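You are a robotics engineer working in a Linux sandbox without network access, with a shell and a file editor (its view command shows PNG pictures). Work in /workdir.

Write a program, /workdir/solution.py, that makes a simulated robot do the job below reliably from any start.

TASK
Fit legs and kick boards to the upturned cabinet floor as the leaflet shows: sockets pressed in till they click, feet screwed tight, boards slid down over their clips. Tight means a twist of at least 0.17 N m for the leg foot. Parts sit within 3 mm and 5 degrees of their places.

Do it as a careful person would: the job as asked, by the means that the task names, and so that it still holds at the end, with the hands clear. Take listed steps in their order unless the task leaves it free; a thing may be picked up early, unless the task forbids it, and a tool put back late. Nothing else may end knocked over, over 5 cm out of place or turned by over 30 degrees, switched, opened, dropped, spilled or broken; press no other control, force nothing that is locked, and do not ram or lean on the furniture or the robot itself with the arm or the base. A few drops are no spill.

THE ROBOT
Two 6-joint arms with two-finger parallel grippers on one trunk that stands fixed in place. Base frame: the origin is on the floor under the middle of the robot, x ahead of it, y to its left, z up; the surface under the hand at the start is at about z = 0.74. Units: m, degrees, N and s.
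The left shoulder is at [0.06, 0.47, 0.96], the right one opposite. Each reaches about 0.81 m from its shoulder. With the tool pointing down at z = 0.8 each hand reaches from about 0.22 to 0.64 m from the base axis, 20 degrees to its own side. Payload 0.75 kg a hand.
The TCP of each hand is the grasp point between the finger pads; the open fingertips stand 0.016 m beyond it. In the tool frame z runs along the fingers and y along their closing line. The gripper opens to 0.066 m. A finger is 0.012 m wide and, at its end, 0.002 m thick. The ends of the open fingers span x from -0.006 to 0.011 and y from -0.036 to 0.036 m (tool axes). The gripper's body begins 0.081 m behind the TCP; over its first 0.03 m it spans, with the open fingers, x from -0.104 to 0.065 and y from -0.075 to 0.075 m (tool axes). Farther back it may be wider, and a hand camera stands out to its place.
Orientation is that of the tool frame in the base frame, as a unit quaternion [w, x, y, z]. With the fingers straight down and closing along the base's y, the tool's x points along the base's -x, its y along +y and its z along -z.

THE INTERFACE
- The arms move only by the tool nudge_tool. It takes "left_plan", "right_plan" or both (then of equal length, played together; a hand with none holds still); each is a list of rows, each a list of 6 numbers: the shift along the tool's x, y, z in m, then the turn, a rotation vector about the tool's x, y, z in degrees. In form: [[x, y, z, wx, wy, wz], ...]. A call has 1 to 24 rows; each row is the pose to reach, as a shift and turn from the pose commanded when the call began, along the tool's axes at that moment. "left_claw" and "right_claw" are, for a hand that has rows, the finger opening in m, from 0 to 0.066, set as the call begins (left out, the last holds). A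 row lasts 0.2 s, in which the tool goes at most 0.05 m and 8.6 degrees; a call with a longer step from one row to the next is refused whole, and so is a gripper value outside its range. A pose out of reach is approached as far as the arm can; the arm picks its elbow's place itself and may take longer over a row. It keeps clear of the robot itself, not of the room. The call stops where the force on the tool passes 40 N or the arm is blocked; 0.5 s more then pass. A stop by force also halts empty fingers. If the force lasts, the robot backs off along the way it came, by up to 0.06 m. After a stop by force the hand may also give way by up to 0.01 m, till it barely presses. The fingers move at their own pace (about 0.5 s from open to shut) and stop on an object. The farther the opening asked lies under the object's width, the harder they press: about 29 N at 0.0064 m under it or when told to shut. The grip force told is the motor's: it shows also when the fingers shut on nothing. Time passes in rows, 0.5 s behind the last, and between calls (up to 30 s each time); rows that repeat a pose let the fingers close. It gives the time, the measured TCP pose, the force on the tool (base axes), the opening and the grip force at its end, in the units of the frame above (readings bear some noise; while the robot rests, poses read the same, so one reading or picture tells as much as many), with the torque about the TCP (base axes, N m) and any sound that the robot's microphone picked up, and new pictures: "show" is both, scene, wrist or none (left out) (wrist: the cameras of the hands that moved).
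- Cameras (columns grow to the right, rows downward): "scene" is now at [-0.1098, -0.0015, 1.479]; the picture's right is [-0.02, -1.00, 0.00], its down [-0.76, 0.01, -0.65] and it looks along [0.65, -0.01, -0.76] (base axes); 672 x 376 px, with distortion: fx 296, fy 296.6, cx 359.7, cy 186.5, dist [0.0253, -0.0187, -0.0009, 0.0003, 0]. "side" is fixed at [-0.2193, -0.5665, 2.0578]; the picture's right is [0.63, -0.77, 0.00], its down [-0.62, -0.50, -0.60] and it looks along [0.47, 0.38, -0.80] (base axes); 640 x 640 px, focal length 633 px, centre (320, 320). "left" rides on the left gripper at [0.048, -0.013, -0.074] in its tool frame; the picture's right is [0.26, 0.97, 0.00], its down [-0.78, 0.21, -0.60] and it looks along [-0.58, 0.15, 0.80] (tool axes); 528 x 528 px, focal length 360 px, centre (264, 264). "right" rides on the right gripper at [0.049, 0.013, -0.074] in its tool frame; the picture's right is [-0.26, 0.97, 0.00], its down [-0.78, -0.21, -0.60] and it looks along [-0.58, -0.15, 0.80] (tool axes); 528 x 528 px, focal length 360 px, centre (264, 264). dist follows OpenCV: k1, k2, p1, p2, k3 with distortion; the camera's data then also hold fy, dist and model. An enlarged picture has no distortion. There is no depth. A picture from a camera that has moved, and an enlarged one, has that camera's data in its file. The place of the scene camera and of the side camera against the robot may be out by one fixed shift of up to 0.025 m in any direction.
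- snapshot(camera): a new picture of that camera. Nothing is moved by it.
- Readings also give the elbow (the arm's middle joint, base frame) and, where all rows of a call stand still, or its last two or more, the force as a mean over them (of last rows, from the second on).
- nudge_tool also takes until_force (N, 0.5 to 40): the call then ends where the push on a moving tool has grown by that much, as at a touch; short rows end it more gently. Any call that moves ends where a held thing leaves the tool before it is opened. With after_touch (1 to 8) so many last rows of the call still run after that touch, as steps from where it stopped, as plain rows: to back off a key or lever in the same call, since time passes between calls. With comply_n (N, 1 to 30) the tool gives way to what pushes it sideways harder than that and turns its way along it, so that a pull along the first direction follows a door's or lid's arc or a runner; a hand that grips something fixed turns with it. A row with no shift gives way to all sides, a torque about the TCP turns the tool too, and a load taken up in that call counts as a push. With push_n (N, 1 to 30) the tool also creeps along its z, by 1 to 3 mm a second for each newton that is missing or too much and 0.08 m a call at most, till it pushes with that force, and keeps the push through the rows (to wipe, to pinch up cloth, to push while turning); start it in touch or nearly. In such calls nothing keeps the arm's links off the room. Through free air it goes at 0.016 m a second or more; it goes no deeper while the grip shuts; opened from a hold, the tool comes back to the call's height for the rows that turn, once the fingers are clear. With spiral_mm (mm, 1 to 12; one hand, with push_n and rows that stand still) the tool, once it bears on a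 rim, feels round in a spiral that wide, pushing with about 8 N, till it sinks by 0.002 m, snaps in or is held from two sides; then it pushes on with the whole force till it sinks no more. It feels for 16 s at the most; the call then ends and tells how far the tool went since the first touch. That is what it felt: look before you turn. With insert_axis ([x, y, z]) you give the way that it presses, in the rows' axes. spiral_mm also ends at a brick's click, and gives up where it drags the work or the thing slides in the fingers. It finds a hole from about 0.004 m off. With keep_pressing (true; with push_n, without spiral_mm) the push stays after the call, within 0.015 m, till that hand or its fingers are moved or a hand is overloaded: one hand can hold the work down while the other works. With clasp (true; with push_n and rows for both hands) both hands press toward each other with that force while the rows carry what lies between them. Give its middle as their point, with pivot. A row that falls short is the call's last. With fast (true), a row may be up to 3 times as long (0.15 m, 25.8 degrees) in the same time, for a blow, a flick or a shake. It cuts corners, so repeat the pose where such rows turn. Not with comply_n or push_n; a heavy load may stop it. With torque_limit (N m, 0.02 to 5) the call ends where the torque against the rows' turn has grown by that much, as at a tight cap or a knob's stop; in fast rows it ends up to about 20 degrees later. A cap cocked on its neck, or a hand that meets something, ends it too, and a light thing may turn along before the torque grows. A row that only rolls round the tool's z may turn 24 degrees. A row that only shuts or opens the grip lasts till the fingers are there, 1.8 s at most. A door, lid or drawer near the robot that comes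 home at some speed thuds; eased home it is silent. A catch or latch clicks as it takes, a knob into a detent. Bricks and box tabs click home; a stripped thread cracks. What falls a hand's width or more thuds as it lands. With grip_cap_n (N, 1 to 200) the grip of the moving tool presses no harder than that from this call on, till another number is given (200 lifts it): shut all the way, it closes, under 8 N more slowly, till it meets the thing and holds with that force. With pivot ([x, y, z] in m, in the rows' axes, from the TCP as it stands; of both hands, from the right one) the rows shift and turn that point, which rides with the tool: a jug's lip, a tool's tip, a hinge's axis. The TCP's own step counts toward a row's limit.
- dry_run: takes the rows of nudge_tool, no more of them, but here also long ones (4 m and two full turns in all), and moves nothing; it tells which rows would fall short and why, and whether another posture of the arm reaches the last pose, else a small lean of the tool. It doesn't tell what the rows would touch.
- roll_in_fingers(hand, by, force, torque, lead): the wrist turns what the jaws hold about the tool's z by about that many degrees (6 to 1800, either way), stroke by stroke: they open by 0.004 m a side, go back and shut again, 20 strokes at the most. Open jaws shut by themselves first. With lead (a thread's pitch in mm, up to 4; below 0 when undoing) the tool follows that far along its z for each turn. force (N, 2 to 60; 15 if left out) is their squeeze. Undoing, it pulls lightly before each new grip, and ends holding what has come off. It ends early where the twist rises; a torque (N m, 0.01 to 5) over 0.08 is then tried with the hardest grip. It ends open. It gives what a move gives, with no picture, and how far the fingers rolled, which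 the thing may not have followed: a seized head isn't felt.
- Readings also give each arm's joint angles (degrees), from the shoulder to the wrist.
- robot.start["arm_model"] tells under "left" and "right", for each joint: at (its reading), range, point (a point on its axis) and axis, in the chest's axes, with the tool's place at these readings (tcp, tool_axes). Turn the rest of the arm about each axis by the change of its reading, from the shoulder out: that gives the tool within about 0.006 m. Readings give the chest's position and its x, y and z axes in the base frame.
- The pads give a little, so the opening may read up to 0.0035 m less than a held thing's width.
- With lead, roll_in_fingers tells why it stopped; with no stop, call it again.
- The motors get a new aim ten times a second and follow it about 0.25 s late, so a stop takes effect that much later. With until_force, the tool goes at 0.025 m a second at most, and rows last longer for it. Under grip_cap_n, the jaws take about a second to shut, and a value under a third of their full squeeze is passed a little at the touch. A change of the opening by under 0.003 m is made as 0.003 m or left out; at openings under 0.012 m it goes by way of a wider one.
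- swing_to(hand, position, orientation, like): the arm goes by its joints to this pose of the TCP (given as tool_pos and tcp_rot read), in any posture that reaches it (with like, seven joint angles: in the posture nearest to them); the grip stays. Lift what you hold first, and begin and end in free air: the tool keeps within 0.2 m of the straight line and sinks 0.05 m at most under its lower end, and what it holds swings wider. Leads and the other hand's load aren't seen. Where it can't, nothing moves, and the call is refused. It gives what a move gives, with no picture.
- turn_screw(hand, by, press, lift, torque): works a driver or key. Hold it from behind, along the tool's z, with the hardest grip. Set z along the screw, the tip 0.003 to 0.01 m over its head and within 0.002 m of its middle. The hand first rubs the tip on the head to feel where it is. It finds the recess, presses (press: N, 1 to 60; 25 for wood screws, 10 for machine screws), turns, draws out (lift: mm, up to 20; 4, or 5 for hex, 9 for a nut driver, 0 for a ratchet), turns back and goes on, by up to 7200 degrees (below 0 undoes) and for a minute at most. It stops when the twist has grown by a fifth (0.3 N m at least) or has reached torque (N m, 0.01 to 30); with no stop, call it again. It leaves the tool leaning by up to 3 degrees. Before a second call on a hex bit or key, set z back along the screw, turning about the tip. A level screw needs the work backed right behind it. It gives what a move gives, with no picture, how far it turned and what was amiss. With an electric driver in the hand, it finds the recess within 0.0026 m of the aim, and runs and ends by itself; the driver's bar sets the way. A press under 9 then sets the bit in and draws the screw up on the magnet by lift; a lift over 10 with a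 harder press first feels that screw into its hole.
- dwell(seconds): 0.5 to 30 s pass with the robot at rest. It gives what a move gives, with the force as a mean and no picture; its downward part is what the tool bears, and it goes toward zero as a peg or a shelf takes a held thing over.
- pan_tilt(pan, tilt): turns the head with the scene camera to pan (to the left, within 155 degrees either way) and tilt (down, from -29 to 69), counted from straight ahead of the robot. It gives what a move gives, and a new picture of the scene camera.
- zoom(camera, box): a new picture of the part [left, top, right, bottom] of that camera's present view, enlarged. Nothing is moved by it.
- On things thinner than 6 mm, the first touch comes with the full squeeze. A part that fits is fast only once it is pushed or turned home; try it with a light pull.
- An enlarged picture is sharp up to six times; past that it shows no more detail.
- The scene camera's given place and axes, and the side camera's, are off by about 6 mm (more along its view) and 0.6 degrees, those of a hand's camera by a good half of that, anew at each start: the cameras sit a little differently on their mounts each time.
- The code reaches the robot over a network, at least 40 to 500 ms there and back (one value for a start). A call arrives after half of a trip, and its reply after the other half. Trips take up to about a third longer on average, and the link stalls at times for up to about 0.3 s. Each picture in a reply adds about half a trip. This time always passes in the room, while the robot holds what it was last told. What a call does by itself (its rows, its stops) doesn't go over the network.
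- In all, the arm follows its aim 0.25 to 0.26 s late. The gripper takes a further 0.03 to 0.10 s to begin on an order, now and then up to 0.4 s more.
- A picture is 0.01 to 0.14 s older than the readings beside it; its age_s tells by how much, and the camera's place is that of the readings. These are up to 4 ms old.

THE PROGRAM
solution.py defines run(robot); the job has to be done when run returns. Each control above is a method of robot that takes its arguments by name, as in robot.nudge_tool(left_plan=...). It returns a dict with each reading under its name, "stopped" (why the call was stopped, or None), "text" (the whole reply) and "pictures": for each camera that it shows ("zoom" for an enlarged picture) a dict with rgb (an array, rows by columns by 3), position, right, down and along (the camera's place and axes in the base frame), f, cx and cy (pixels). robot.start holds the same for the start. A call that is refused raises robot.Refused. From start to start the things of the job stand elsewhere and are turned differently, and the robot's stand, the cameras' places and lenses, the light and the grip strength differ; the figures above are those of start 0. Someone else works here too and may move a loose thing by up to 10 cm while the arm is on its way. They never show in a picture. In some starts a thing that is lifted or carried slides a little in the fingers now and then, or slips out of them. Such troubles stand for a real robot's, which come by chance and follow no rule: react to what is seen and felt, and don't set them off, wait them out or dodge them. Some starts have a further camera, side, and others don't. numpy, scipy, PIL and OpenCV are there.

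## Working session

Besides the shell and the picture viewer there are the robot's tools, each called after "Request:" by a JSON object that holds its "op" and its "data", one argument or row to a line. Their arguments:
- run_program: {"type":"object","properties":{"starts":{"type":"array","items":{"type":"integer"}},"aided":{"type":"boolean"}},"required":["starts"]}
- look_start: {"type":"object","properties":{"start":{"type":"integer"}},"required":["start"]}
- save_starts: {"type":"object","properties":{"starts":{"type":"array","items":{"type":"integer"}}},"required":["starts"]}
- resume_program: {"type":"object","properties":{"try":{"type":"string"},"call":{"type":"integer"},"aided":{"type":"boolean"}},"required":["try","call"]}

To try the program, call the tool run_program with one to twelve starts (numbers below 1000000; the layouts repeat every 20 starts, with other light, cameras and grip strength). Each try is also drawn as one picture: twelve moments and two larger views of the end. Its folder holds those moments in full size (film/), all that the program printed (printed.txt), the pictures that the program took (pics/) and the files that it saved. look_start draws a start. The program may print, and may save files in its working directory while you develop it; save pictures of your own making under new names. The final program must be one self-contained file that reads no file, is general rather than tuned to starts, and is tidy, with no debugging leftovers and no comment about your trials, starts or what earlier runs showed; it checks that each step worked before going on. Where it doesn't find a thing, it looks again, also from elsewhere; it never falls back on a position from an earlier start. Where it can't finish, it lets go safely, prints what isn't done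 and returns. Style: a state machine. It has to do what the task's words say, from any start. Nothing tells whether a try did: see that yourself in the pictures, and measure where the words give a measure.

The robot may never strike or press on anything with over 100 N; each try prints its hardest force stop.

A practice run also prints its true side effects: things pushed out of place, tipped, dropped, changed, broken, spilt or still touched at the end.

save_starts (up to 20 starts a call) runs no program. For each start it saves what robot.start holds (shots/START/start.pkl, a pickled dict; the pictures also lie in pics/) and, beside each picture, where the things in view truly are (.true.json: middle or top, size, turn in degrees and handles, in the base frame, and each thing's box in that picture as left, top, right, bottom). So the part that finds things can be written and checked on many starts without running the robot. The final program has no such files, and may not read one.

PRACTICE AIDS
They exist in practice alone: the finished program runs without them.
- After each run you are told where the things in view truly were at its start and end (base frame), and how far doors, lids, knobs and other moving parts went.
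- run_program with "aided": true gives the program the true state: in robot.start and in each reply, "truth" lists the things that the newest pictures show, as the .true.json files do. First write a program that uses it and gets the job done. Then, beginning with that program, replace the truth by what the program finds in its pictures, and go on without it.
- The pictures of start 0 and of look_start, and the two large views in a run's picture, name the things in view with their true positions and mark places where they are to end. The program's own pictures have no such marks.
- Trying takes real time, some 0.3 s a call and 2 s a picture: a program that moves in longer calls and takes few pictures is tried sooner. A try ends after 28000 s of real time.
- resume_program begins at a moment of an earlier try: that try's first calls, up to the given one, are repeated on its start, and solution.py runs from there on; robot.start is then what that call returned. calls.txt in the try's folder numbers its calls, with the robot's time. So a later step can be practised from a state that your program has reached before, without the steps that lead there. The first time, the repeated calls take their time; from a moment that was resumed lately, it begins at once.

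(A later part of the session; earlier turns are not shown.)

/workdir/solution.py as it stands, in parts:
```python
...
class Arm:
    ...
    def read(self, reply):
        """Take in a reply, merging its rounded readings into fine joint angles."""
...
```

```bash
cd /workdir && cat build.py && wc -l src/*
```

```text
"""python3 build.py                     -> solution.py (final)
   python3 build.py dev [exp.py] [runs/X/sNNNN.pkl] -> with recorder, extra files, a state to resume from
   python3 build.py lib                 -> lib.py (for offline work)"""
import base64, glob, sys
text = '\n\n'.join(open(f).read().strip('\n') + '\n' for f in sorted(glob.glob('/workdir/src/p*.py')))
dev = '\n\n' + open('/workdir/dev_rec.py').read()
open('/workdir/lib.py', 'w').write(text + dev)
if sys.argv[1:] != ['lib']:
    if sys.argv[1:]:
        text += dev
    for f in sys.argv[2:]:
        text += '\n\n' + (open(f).read() if f.endswith('.py') else f'RESUME = {base64.b64encode(open(f, "rb").read())!r}\n')
    compile(text, 'solution.py', 'exec')
    open('/workdir/solution.py', 'w').write(text)
   109 src/p1_base.py
   172 src/p2_shapes.py
   255 src/p3_vision.py
   196 src/p4_arm.py
   126 src/p5_calib.py
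   561 src/p6_things.py
   356 src/p7_plan.py
   603 src/p8_skills.py
   268 src/p9_job.py
  2646 total
```

```bash
cd /workdir && python3 build.py && wc -l solution.py && sed -n 1,330p solution.py
```

```text
2660 solution.py
"""Fit legs, kick boards and corner trim to an upturned cabinet floor.

The floor's hole pattern calibrates the head camera and both arms. Every part is
then found, measured again from the hand, gripped, measured in the fingers, set
in its place and checked. Poses are 4x4 matrices in the base frame; lengths are
in metres and angles in radians unless a name or a helper says otherwise.
"""
import collections
import contextlib
import copy
import functools
import itertools
from dataclasses import dataclass

import cv2
import numpy as np
from scipy.optimize import least_squares
from scipy.spatial import ConvexHull
from scipy.spatial.transform import Rotation

MM = 1e-3
DEG = np.pi / 180
BENCH_Z = 0.74
UP = np.array([0.0, 0.0, 1.0])


# ---------------------------------------------------------------- poses

def pose(position=(0, 0, 0), rotation=None):
    out = np.eye(4)
    out[:3, 3] = position
    if rotation is not None:
        out[:3, :3] = rotation
    return out


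def shift(x=0.0, y=0.0, z=0.0):
    return pose((x, y, z))


def axis_turn(axis, angle):
    """Rotation matrices about a coordinate axis, for one angle or an array."""
    angle = np.asarray(angle, float)
    i, j = (axis + 1) % 3, (axis + 2) % 3
    out = np.zeros(angle.shape + (3, 3))
    out[..., axis, axis] = 1
    out[..., i, i] = out[..., j, j] = np.cos(angle)
    out[..., j, i] = np.sin(angle)
    out[..., i, j] = -out[..., j, i]
    return out


def turn(axis, degrees):
    return pose(rotation=axis_turn("xyz".index(axis), degrees * DEG))


def inverse(frame):
    out = np.zeros_like(frame)
    back = np.swapaxes(frame[..., :3, :3], -1, -2)
    out[..., :3, :3] = back
    out[..., :3, 3] = -(back @ frame[..., :3, 3:])[..., 0]
    out[..., 3, 3] = 1
    return out


def apply(frame, points):
    return points @ np.swapaxes(frame[..., :3, :3], -1, -2) + frame[..., None, :3, 3]


def step_pose(step):
    """The pose for a shift and a rotation vector."""
    return pose(step[:3], cv2.Rodrigues(np.asarray(step[3:], float))[0])


def pose_step(frame):
    """The shift and the rotation vector of a pose."""
    return np.concatenate([frame[..., :3, 3], Rotation.from_matrix(frame[..., :3, :3]).as_rotvec()], -1)


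def gap(a, b):
    """Distance and angle between two poses."""
    step = pose_step(inverse(a) @ b)
    return np.linalg.norm(step[:3]), np.linalg.norm(step[3:])


def raised(frames, height):
    out = np.array(frames)
    out[..., 2, 3] += height
    return out


def heading(frame):
    return np.arctan2(frame[1, 0], frame[0, 0])


def unit(vectors):
    return vectors / np.maximum(np.linalg.norm(vectors, axis=-1, keepdims=True), 1e-12)


def quaternion_pose(position, wxyz):
    return pose(position, Rotation.from_quat(np.roll(wxyz, -1)).as_matrix())


TOOL_DOWN = turn("y", 180)
SPOKES = axis_turn(2, np.arange(24) * 15 * DEG)[..., 0]


class Trouble(Exception):
    """A step did not work out."""


# ---------------------------------------------------------------- shapes

class Hulls:
    """Convex solids, each kept as its bounding planes."""

    def __init__(self, clouds):
        self.clouds = [np.asarray(cloud, float) for cloud in clouds]
        planes = [np.unique(ConvexHull(cloud).equations.round(8), axis=0) for cloud in self.clouds]
        self.firsts = np.cumsum([0] + [len(one) for one in planes[:-1]])
        planes = np.concatenate(planes)
        self.normals, self.levels = planes[:, :3].T, planes[:, 3]
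        self.corners = np.concatenate(self.clouds)
        self.low, self.high = self.corners.min(0), self.corners.max(0)
        self.middle = (self.low + self.high) / 2
        self.radius = np.linalg.norm(self.corners - self.middle, axis=1).max()

    def distance(self, points):
        """A lower bound of each point's distance; negative inside."""
        if len(points) > 20000:
            return np.concatenate([self.distance(some) for some in np.array_split(points, 8)])
        return np.maximum.reduceat(points @ self.normals + self.levels, self.firsts, -1).min(-1)

    def hides(self, points, eye, margin=0.0):
        """Whether a solid, grown by the margin, lies between each point and the eye."""
        heights = points @ self.normals + self.levels - margin
        rates = (eye - points) @ self.normals
        rates[abs(rates) < 1e-12] = 1e-12
        shares = -heights / rates
        enter = np.maximum.reduceat(np.where(rates < 0, shares, 0), self.firsts, -1)
        leave = np.minimum.reduceat(np.where(rates > 0, shares, 1), self.firsts, -1)
        return (np.maximum(enter, 0) < np.minimum(leave, 1)).any(-1)


@dataclass
class Prism:
    """An upright prism over a counter-clockwise outline."""
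    outline: np.ndarray
    bottom: float
    top: float
    round: bool = False

    def corners(self):
        return np.array([[x, y, z] for x, y in self.outline for z in (self.bottom, self.top)])

    def edges(self, spacing):
        """Rows of a point on an edge, the two faces' normals, and whether the edge is smooth."""
        following = np.roll(self.outline, -1, 0)
        normals = unit(np.c_[(following - self.outline)[:, ::-1] * [1, -1], np.zeros(len(following))])
        rows = []
        for k, (one, other) in enumerate(zip(self.outline, following)):
            rows += [np.r_[point, normals[k], sign * UP, 0]
                     for sign, z in ((-1, self.bottom), (1, self.top))
                     for point in along(np.r_[one, z], np.r_[other, z], spacing)]
            rows += [np.r_[point, normals[k - 1], normals[k], self.round]
                     for point in along(np.r_[one, self.bottom], np.r_[one, self.top], spacing)]
        return np.array(rows)


def along(one, other, spacing):
    count = max(1, round(np.linalg.norm(other - one) / spacing))
    return one + (other - one) * (np.arange(count)[:, None] + 0.5) / count


def box(x, y, z):
    """A box from its spans in millimetres; a single number spans both ways."""
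    (x0, x1), (y0, y1), (z0, z1) = (np.sort(span if np.ndim(span) else (-span, span)) * MM for span in (x, y, z))
    return Prism(np.array([[x0, y0], [x1, y0], [x1, y1], [x0, y1]]), z0, z1)


def rod(radius, z, x=0.0, y=0.0, sides=16):
    angles = np.arange(sides) * 2 * np.pi / sides
    radius = radius * 2 / (1 + np.cos(np.pi / sides))
    return Prism((np.c_[np.cos(angles), np.sin(angles)] * radius + [x, y]) * MM, z[0] * MM, z[1] * MM, True)


def tube(inner, outer, z):
    return [box(*spans, z) for sign in (-1, 1)
            for spans in (((sign * inner, sign * outer), outer), (outer, (sign * inner, sign * outer)))]


class Shape(Hulls):
    """A rigid thing made of prisms, with the edges by which it is seen; a ring below its top is a bore's bottom."""

    def __init__(self, prisms, fillet=0.0, rings=(), spacing=2.0):
        super().__init__([prism.corners() for prism in prisms])
        self.spacing = spacing
        rows = np.concatenate([prism.edges(spacing * MM) for prism in prisms])
        point, one, other = rows[:, :3], rows[:, 3:6], rows[:, 6:9]
        beside, across, beyond = (self.distance(point + 0.05 * MM * unit(way)) < 0
                                  for way in (one - other, other - one, one + other))
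        smooth = rows[:, 9] > 0
        convex = ~beyond & (smooth | ~beside & ~across)
        concave = beyond & (beside != across) & ~smooth
        rows[concave & beside, 3:6] *= -1
        rows[concave & across, 6:9] *= -1
        rows = np.c_[rows, convex, convex * ~smooth * fillet * MM, np.zeros(len(rows))][convex | concave]
        for radius, x, y, z in rings:
            angles = np.linspace(0, 2 * np.pi, max(16, round(2 * np.pi * radius / spacing)), endpoint=False)
            spokes = np.c_[np.cos(angles), np.sin(angles), np.zeros(len(angles))]
            rows = np.r_[rows, [np.r_[(radius * spoke + [x, y, z]) * MM, UP, unit(UP + 0.01 * spoke), 0, 0, 0, self.high[2] - z * MM]
                                for spoke in spokes]]
        _, kept = np.unique(rows[:, :3].round(5), axis=0, return_index=True)
        rows = rows[np.sort(kept)]
        self.points, self.faces = rows[:, :3], rows[:, 3:9].reshape(-1, 2, 3)
        self.smooth, self.convex, self.fillets = rows[:, 9] > 0, rows[:, 10] > 0, rows[:, 11:12]
        self.depths = rows[:, 12]
        self.tangents = unit(np.cross(self.faces[:, 0], self.faces[:, 1]))

    def outline(self, eye):
        """The edge points seen from an eye, with their outward directions and how much each counts."""
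        sight = unit(eye - self.points)
        facing = (self.faces @ sight[..., None])[..., 0]
        contour = (facing.prod(1) < 0) & self.convex
        outward = self.faces.sum(1)
        sideways = np.cross(self.tangents, sight)
        trust = np.minimum(1.5 * np.linalg.norm(sideways, axis=1), 1) * np.where(contour, 1.0, 0.5)
        sideways = unit(sideways) * np.sign((sideways * outward).sum(1, keepdims=True))
        seen = contour | ((facing.min(1) > 0.12) & ~self.smooth)
        mouths = self.points + sight * self.depths[:, None] / np.maximum(sight[:, 2:], 1e-3)
        seen &= (self.depths < MM) | ((mouths[:, :2] ** 2).sum(1) < 0.9 * (self.points[:, :2] ** 2).sum(1))
        seen[seen] = ~self.hides(mouths[seen] + 0.1 * MM * outward[seen], eye)
        points = self.points + self.fillets * (np.where(contour[:, None], sideways, unit(outward)) - outward)
        return np.flatnonzero(seen), points[seen], sideways[seen], trust[seen]


def finger(side, opening):
    """The corners of a finger's blade and of its root, in the tool's frame."""
    sections = np.array([[16, 1, 4, 0, 2.5], [-3, -6, 11, 1, 7], [-30, -18, 19, 3, 19], [-54, -27, 27, 5, 26],
                         [-62, -27, 27, 5, 28], [-82, -24, 24, 4, 33]]) * MM
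    corners = np.array([[[x, side * (opening / 2 + y), z] for x in spans[:2] for y in spans[2:]]
                        for z, *spans in sections])
    return [corners[:4].reshape(-1, 3), corners[3:].reshape(-1, 3)]


@functools.cache
def fingers(opening):
    return Hulls(finger(1, opening) + finger(-1, opening))


def hand_body(side):
    return [part.corners() for part in (box(28, 76, (-106, -79)), box((26, 64), (2 * side, -25 * side), (-99, -75)),
                                        box((-118, -40), 27, (-142, -101)), box((-42, 30), 30, (-215, -90)))]


FLOOR_Z = BENCH_Z + 18 * MM
CORNERS = np.array([[-1, 1, 0], [-1, -1, 0], [1, -1, 0], [1, 1, 0]])
LEGS = CORNERS * [65 * MM, 85 * MM, 0]
HOLES = (LEGS[:, None] + CORNERS * 16 * MM).reshape(-1, 3)


def board(length, rails):
    strips = [box((x + side * inner, x + side * 13.4), y, (0, 90))
              for x in rails for side in (-1, 1) for inner, y in ((10.8, (0, 4.2)), (4.9, (4.2, 6.7)))]
    return Shape([box(length / 2, (-16, 0), (0, 90))] + strips, 0.4, spacing=2.5)


SOCKET = Shape([box(26.7, 26.7, (11, 16))] + tube(15.15, 20.3, (16, 39.9))
               + [rod(3.5, (0, 11), 16 * x, 16 * y, 8) for x, y, _ in CORNERS], 0.8)
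POST = Shape([box(14.7, 14.7, (0, 79.9))], 0.75, [(11.4, 0, 0, 79.9), (11.4, 0, 0, 50.1)])
CLIP = Shape(tube(15.4, 18.7, (0, 13.9)) + [box((18.7, 32.1), 4, (3, 11)), box((32.1, 34.6), 9.9, (0, 13.9))], 0.7, spacing=1.5)
FOOT = Shape([rod(10, (0, 26)), rod(23.9, (26, 38))], 0.5, [(18.0, 0, 0, 38)])
LONG_RAILS, SHORT_RAILS = (-70, 100), (-72.5, 57.5)
LONG_BOARD = board(270, LONG_RAILS)
SHORT_BOARD = board(215, SHORT_RAILS)
TRIM = Shape([box((-10.6, 7.2), (-10.6, 7.2), (0, 90))]
             + [box(*spans[::way], (0, 90)) for way in (1, -1)
                for spans in (((-10.6, -8.8), (7.2, 17.2)), ((8.8, 10.6), (7.2, 17.2)))], 0.2)

PANEL = Shape([box((-155, 115), 150, (-18, 0))], 0.5, [(4.1, x / MM, y / MM, 0) for x, y, _ in HOLES], 4.0)
STRIP = Shape([box(150, 26.5, (0, 22))], 0.5, [(11.5, 78 * k, 0, 22) for k in (-1.5, -0.5, 0.5, 1.5)], 4.0)
RACK = Shape([box(40, 65, (0, 8))] + [box(40, y, (8, 35)) for y in ((-65, -46.5), 29.5, (46.5, 65))], 0.5, spacing=4.0)
CARD = Shape([box((0, 2), 210, (0, 290))], spacing=6.0)


# ---------------------------------------------------------------- pictures

def camera_pose(picture):
    return pose(picture["position"], Rotation.from_matrix(
        np.array([picture["right"], picture["down"], picture["along"]]).T).as_matrix())


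class View:
    """A picture without distortion, and the true pose of its camera."""

    def __init__(self, picture, frame):
        self.rgb, self.frame, self.focal = picture["rgb"], frame, picture["f"]
        self.centre = np.array([picture["cx"], picture["cy"]]) - 0.5
        self.size = np.array(self.rgb.shape[1::-1])
        self.screens, self.grains = [], {}

    def shades(self):
        return np.log(cv2.GaussianBlur(self.rgb.astype(np.float32), (0, 0), 0.7) + 14)

    def grain(self, shrink):
        """The doubled direction of the edges in a shrunk picture, weighted by their clearness."""
        if shrink not in self.grains:
            small = cv2.resize(self.shades, None, fx=1 / shrink, fy=1 / shrink, interpolation=cv2.INTER_AREA)
            dx, dy = (cv2.Scharr(small, -1, *way) / 32 for way in ((1, 0), (0, 1)))
            xx, xy, yy = (dx * dx).sum(2), (dx * dy).sum(2), (dy * dy).sum(2)
            self.grains[shrink] = cv2.GaussianBlur(np.dstack([xx - yy, 2 * xy]) / (xx + yy + 0.1 ** 2)[..., None], (0, 0), 0.7)
        return self.grains[shrink]

    def sample(self, image, pixels):
        flat = pixels.reshape(-1, pixels.shape[-2], 2).astype(np.float32)
        values = cv2.remap(image, flat, None, cv2.INTER_LINEAR, borderMode=cv2.BORDER_REPLICATE)
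        return values.reshape(pixels.shape[:-1] + (-1,))

    def clear(self, points, others=()):
        """Which points are in the picture, and hidden neither by the hand nor by other things."""
        seen = self.shows(self.pixels(points))
        for hulls, frame, margin in [*self.screens, *others]:
            back = inverse(frame)
            seen[seen] = ~hulls.hides(apply(back, points[seen]), apply(back, self.eye[None])[0], margin)
        return seen

    @property
    def eye(self):
        return self.frame[:3, 3]
```

```bash
cd /workdir && cat src/p9_job.py
```

```text
# ---------------------------------------------------------------- the job

MOST_SETBACKS = 36
MOST_FETCHES = 90
ELBOW_ROOM = 0.1


class Job:
    """The state machine: each state is a method that gives the next one."""

    def __init__(self, robot):
        self.robot = robot
        self.hands = [Hand(robot, "left"), Hand(robot, "right")]
        self.head = self.world = self.pick = self.routes = self.doubted = None
        self.setbacks = self.fetches = self.searches = self.fumbles = 0
        self.urgency = {}

    def run(self, state):
        while state and self.setbacks < MOST_SETBACKS + 10:
            try:
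                state = state()
            except (Trouble, self.robot.Refused, ValueError, LookupError) as trouble:
                print(f"Setback: {trouble}.")
                self.setbacks += 1
                state = self.recover
        self.report()

    def report(self):
        done = [thing.seat for thing in self.world.things if thing.fast and thing.misfit <= 1] if self.world else []
        left = collections.Counter(seat.kind.name for seat in SEATS if seat not in done)
        print("Not done: " + ", ".join(f"{count} x {name}" for name, count in left.items()) if left else "All parts are fitted.")

    def clear_for(self, worker=None):
        """Park every hand but the one that is to work."""
        for hand in self.hands:
            if hand is not worker:
                hand.park()

    def look_at(self, thing):
        """Bring a hand's camera over a thing; give that hand."""
        hand, posture = best_lookout(self.world, self.hands, thing)
        self.clear_for(hand)
        hand.travel(posture, OPEN)
        return hand

    def urgent(self, thing):
        """Whether a loose part lies on the cabinet floor, or will be shut in by what is fitted before it."""
        world = self.world
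        key = thing, thing.frame.tobytes(), world.open_seats()[0].kind
        if key not in self.urgency and world.panel.covers(thing.middle[None], 0.13)[0]:
            later, seat = world.foreseen(thing.kind)
            now, then = (Routes(one, self.hands, seat).ease(thing) for one in (world, later))
            self.urgency[key] = now < HOPELESS and (world.on_floor(thing) or then > max(now + 6, 12))
        return self.urgency.get(key, False)

    def plan_move(self, thing, shunned=()):
        """Plan to stand a part on a free spot till its turn comes, away from these others; whether there is a way."""
        later, seat = self.world.foreseen(thing.kind)
        self.routes = Routes(later, self.hands, seat)
        self.routes.add_detours([thing], use_floor=False)
        for other in shunned:
            self.routes.onward[other.distance(apply(self.routes.spots, thing.kind.skin)).min(1) < ELBOW_ROOM] = NEVER
        cost, self.pick = self.routes.best_detour(Routes(self.world, self.hands, seat).picks([thing], (0, *SKEWS)))
        return cost < HOPELESS

    # States

    def calibrate(self):
        for hand in self.hands:
            hand.swing(hand.rest)
        self.head = Head(self.robot)
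        self.world = World(calibrate(self.head, self.hands))
        for hand in self.hands:
            hand.world, hand.parked = self.world, True
        return self.survey

    def survey(self):
        """Find what is missing with the head's camera."""
        self.clear_for()
        finder = Finder(self.head.overview(self.world.bench, 2, 3), self.world)
        finder.review()
        finder.complete()
        self.world.adopt()
        return self.search if any(map(self.world.missing, PARTS)) and self.searches < 6 else self.choose

    def search(self):
        """Look for what is still missing with the hands' cameras, from new places each time."""
        world = self.world
        self.searches += 1
        for (x, y), hand in itertools.product(((0, 0.08), (0.17, 0.1), (0.1, 0.33), (-0.1, 0.33), (0, 0.52)), self.hands):
            for joints in lookouts(hand, world.floor @ shift(x, y * hand.sign), 3)[self.searches % 3:][:1]:
                if any(map(world.missing, PARTS)):
                    self.clear_for(hand)
                    hand.travel(joints, OPEN)
                    Finder(hand.look(), world).add(PARTS, 0.5, lying=True)
        world.adopt()
        return self.choose

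    def confirm(self):
        """Look closely at a part that showed only faintly, and search for it if it is not there."""
        thing = next(thing for thing in self.world.loose(*PARTS) if thing.faint)
        thing.faint = False
        hand = self.look_at(thing)
        try:
            hand.sight(thing)
        except Trouble:
            return self.search
        return self.choose

    def choose(self):
        """Settle what to do next, and with which hand."""
        world, seats = self.world, self.world.open_seats()
        if self.doubted:
            return self.inspect
        if any(thing.faint for thing in world.loose(*PARTS)):
            return self.confirm
        if world.unfinished():
            return self.fasten
        if not seats or self.fetches >= MOST_FETCHES:
            return self.finish
        urgent = [thing for thing in world.loose(*PARTS) if self.urgent(thing)]
        if any(self.plan_move(thing) for thing in urgent if thing.kind is not seats[0].kind):
            return self.fetch
        things = world.loose(seats[0].kind)
        for group, seat in itertools.product(([thing for thing in things if thing in urgent], things), seats):
            if group:
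                self.routes = Routes(world, self.hands, seat)
                cost, self.pick = self.routes.best_pick(group)
                if cost < HOPELESS:
                    return self.fetch
        return self.unblock

    def unblock(self):
        """Move a loose part that keeps the hands from the next one or its seat; failing that, look for the next one afresh."""
        world, seat = self.world, self.world.open_seats()[0]
        things = world.loose(seat.kind)
        self.setbacks += 1
        for thing in things:
            ends = thing, Thing(seat.kind, world.home(seat))
            points = np.concatenate([apply(end.frame, seat.kind.skin) for end in ends])
            gaps = {other: other.distance(points).min() for other in world.loose(*PARTS) if other.kind is not seat.kind}
            near = sorted((other for other in gaps if gaps[other] < 0.9 * ELBOW_ROOM), key=gaps.get)
            helps = Routes(world.without(near), self.hands, seat).ease(thing) < HOPELESS
            if helps and any(self.plan_move(other, ends) for other in near):
                return self.fetch
        self.setbacks += 3
        if not things:
            world.phantoms, self.searches = [], 0
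        for thing in things:
            world.dismiss(thing)
        raise Trouble(f"no {seat.kind.name} was found that a hand can fit")

    def fetch(self):
        pick, hand = self.pick, self.pick.arm
        self.fetches += 1
        self.clear_for(hand)
        if not hand.approach(pick):
            return self.choose
        hand.take(pick)
        hand.lift()
        hand.measure_load()
        return self.deliver

    def deliver(self):
        """Fit the load, unless it is not its turn or another grip would do much better."""
        hand, routes, thing = self.pick.arm, self.routes, self.pick.thing
        if routes.world is not self.world or routes.extra[self.pick.index] >= 1:
            return self.put_down
        grip = inverse(hand.hold)
        costs = routes.fitting_costs(hand, grip[None], np.array([hand.width]), [thing])[:, 0]
        if costs.min() > REGRIP + 1 and costs.min() > min(routes.set_down(hand, grip, hand.width, thing)[0], HOPELESS):
            return self.put_down
        self.doubted = routes.seat
        hand.fit(routes.seat, routes.twins[costs.argmin()])
        if thing.kind not in (SOCKETS, FEET):
            rise = hand.gauge(thing)
            if np.isnan(rise):
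                return self.check
            thing.fast = rise < 2 * MM
        self.doubted = None
        return self.check

    def put_down(self):
        """Stand the load on a free spot, or else where it came from."""
        hand = self.pick.arm
        self.fumbles += 1
        if self.fumbles > 3:
            hand.abandon()
        else:
            spot = self.routes.set_down(hand, inverse(hand.hold), hand.width, hand.load)[1]
            hand.set_down(hand.load.origin if spot is None else spot)
        return self.check

    def fasten(self):
        """Screw or push home the part that stands in its seat."""
        world = self.world
        thing = world.unfinished()[0]
        thing.tries += 1
        if thing.kind is SOCKETS and thing.tries % 3 == 0:
            thing.loosen()
            return self.choose
        if thing.askew or thing.kind in BOARDS:
            self.routes = Routes(world, self.hands, thing.seat)
            self.pick = self.routes.best_shift(thing)
            return self.adjust
        hand, how = (best_sweep if thing.kind is FEET else best_push)(world, self.hands, thing)
        self.clear_for(hand)
        self.doubted = thing.seat
        (hand.screw if thing.kind is FEET else hand.tamp)(thing, how)
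        thing.frame, thing.fast, self.doubted = world.home(thing.seat), True, None
        return self.check

    def adjust(self):
        """Move a fitted board or trim within its play."""
        hand, thing = self.pick.arm, self.pick.thing
        self.clear_for(hand)
        hand.reseat(self.pick)
        if hand.gauge(thing) > 2 * MM:
            raise Trouble(f"the {thing.kind.name} is not home")
        thing.fast = True
        return self.check

    def inspect(self):
        """Look closely at a seat where something went wrong: is a part in it, and if not, are its guides there?"""
        world, seat, self.doubted = self.world, self.doubted, None
        part = next((thing for thing in world.things if thing.seat is seat), Thing(seat.kind, world.berth(seat), seat))
        elsewhere = part not in world.things and self.pick.thing in world.loose(seat.kind) and not self.pick.thing.covers(part.middle[None])[0]
        for thing in [part] * (not elsewhere) + [guide for guide in world.guides(seat) if guide.kind in (POSTS, *BOARDS)]:
            rise = self.look_at(thing).gauge(thing, 0.3 if thing in world.things else 0.56)
            if np.isnan(rise):
                world.things = [other for other in world.things if other is not thing]
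            elif thing is part:
                world.things = [other for other in world.things if other is not part and (other.seat or other.kind is not part.kind)]
                world.things.append(part)
                part.fast = rise < 2 * MM and part.kind not in (SOCKETS, FEET)
                break
        return self.check

    def check(self):
        """See where the cabinet floor lies now, and whether the loose things are still in their places."""
        world, self.fumbles = self.world, 0
        self.clear_for()
        finder = Finder(self.head.overview(world.bench, 1, 2), world)
        finder.find_floor()
        for thing in world.all(*BOARDS, TRIMS):
            if thing.fast or thing.seat and thing.kind in BOARDS:
                Finder(self.head.look(thing.corners, 0.02), world).judge(thing)
        changed = finder.review() or any(map(world.missing, PARTS))
        return self.finish if self.setbacks >= MOST_SETBACKS else self.survey if changed else self.choose

    def recover(self):
        """Get the working hand free, and remember the pose in which things went wrong."""
        if not self.world:
            return self.calibrate if self.setbacks < 4 else None
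        for hand in (hand for hand in self.hands if not hand.parked):
            self.world.failures.append((hand, hand.tool_at(hand.wanted)))
            hand.withdraw()
        if any(hand.load for hand in self.hands):
            return self.put_down
        return self.finish if self.setbacks >= MOST_SETBACKS else self.check

    def finish(self):
        self.clear_for()


def run(robot):
    job = Job(robot)
    job.run(job.calibrate)
```

```bash
cd /workdir && for i in $(seq 1 110); do if pgrep -f "plan.py" >/dev/null; then sleep 5; else break; fi; done; cat tmp/plan_out.txt | cut -c1-600 | tail -30
```

```text
14 179s mem=240 n=27 rows=6551 calls=559 r l down r l l down r r l down r l l down r l l down r l down r l down r r swr105/40 r swr335/0 r swr335/0 r swr335/0 lo16r0c0 reseat-lor0c1.0w16o24 sh17r45c4 down [room 1] sh17r5c0 reseat-shr0c1.0w16o24 co18r15c0 tampr0 reseat-cor5c10.0w21o29 <<All parts are fitted.>>
4 85s mem=244 n=22 rows=6134 calls=523 l r l l l l down r l l down r l l l down r l l swl110/35 r swr110/40 r swl335/0 r swr335/0 lo16r10c0 reseat-lol5c1.0w16o24 sh17r0c0 reseat-shr5c1.0w16o24 co18r55c3 tampr0 reseat-cor5c10.0w21o29 <<All parts are fitted.>>
15 153s mem=244 n=25 rows=6253 calls=534 fo15r25c0 down r r l l down r l po5r50c4 l l down r l l down r l down r l down r r swr110/40 r swr335/0 r swr335/0 r swr335/0 lo16r10c0 reseat-lor0c1.0w16o24 sh17r5c0 reseat-shr0c1.0w16o24 co18r15c0 tampr0 reseat-cor5c10.0w21o29 <<All parts are fitted.>>
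7 103s mem=244 n=24 rows=6371 calls=533 fo15l45c2 down l l down r l l l l down r l po7l60c6 down r l l l down r l l swl135/25 r swr140/25 r swl335/0 r swr335/0 lo16r10c0 reseat-lol0c1.0w16o24 sh17r5c0 reseat-shr0c1.0w16o24 co18r15c0 tampr0 reseat-cor5c10.0w21o29 <<All parts are fitted.>>
```

```bash
cd /workdir && pgrep -fa "plan.py"; python3 build.py && wc -l solution.py && grep -n "RESUME\|pickle\|open(" solution.py; python3 -c "import ast;ast.parse(open('solution.py').read())"; ls runs | tail -8; cp -r src tmp/src_run035
```

```text
2660 solution.py
034_start13
034_start14
034_start15
034_start17
034_start19
034_start4
034_start6
034_start8
```

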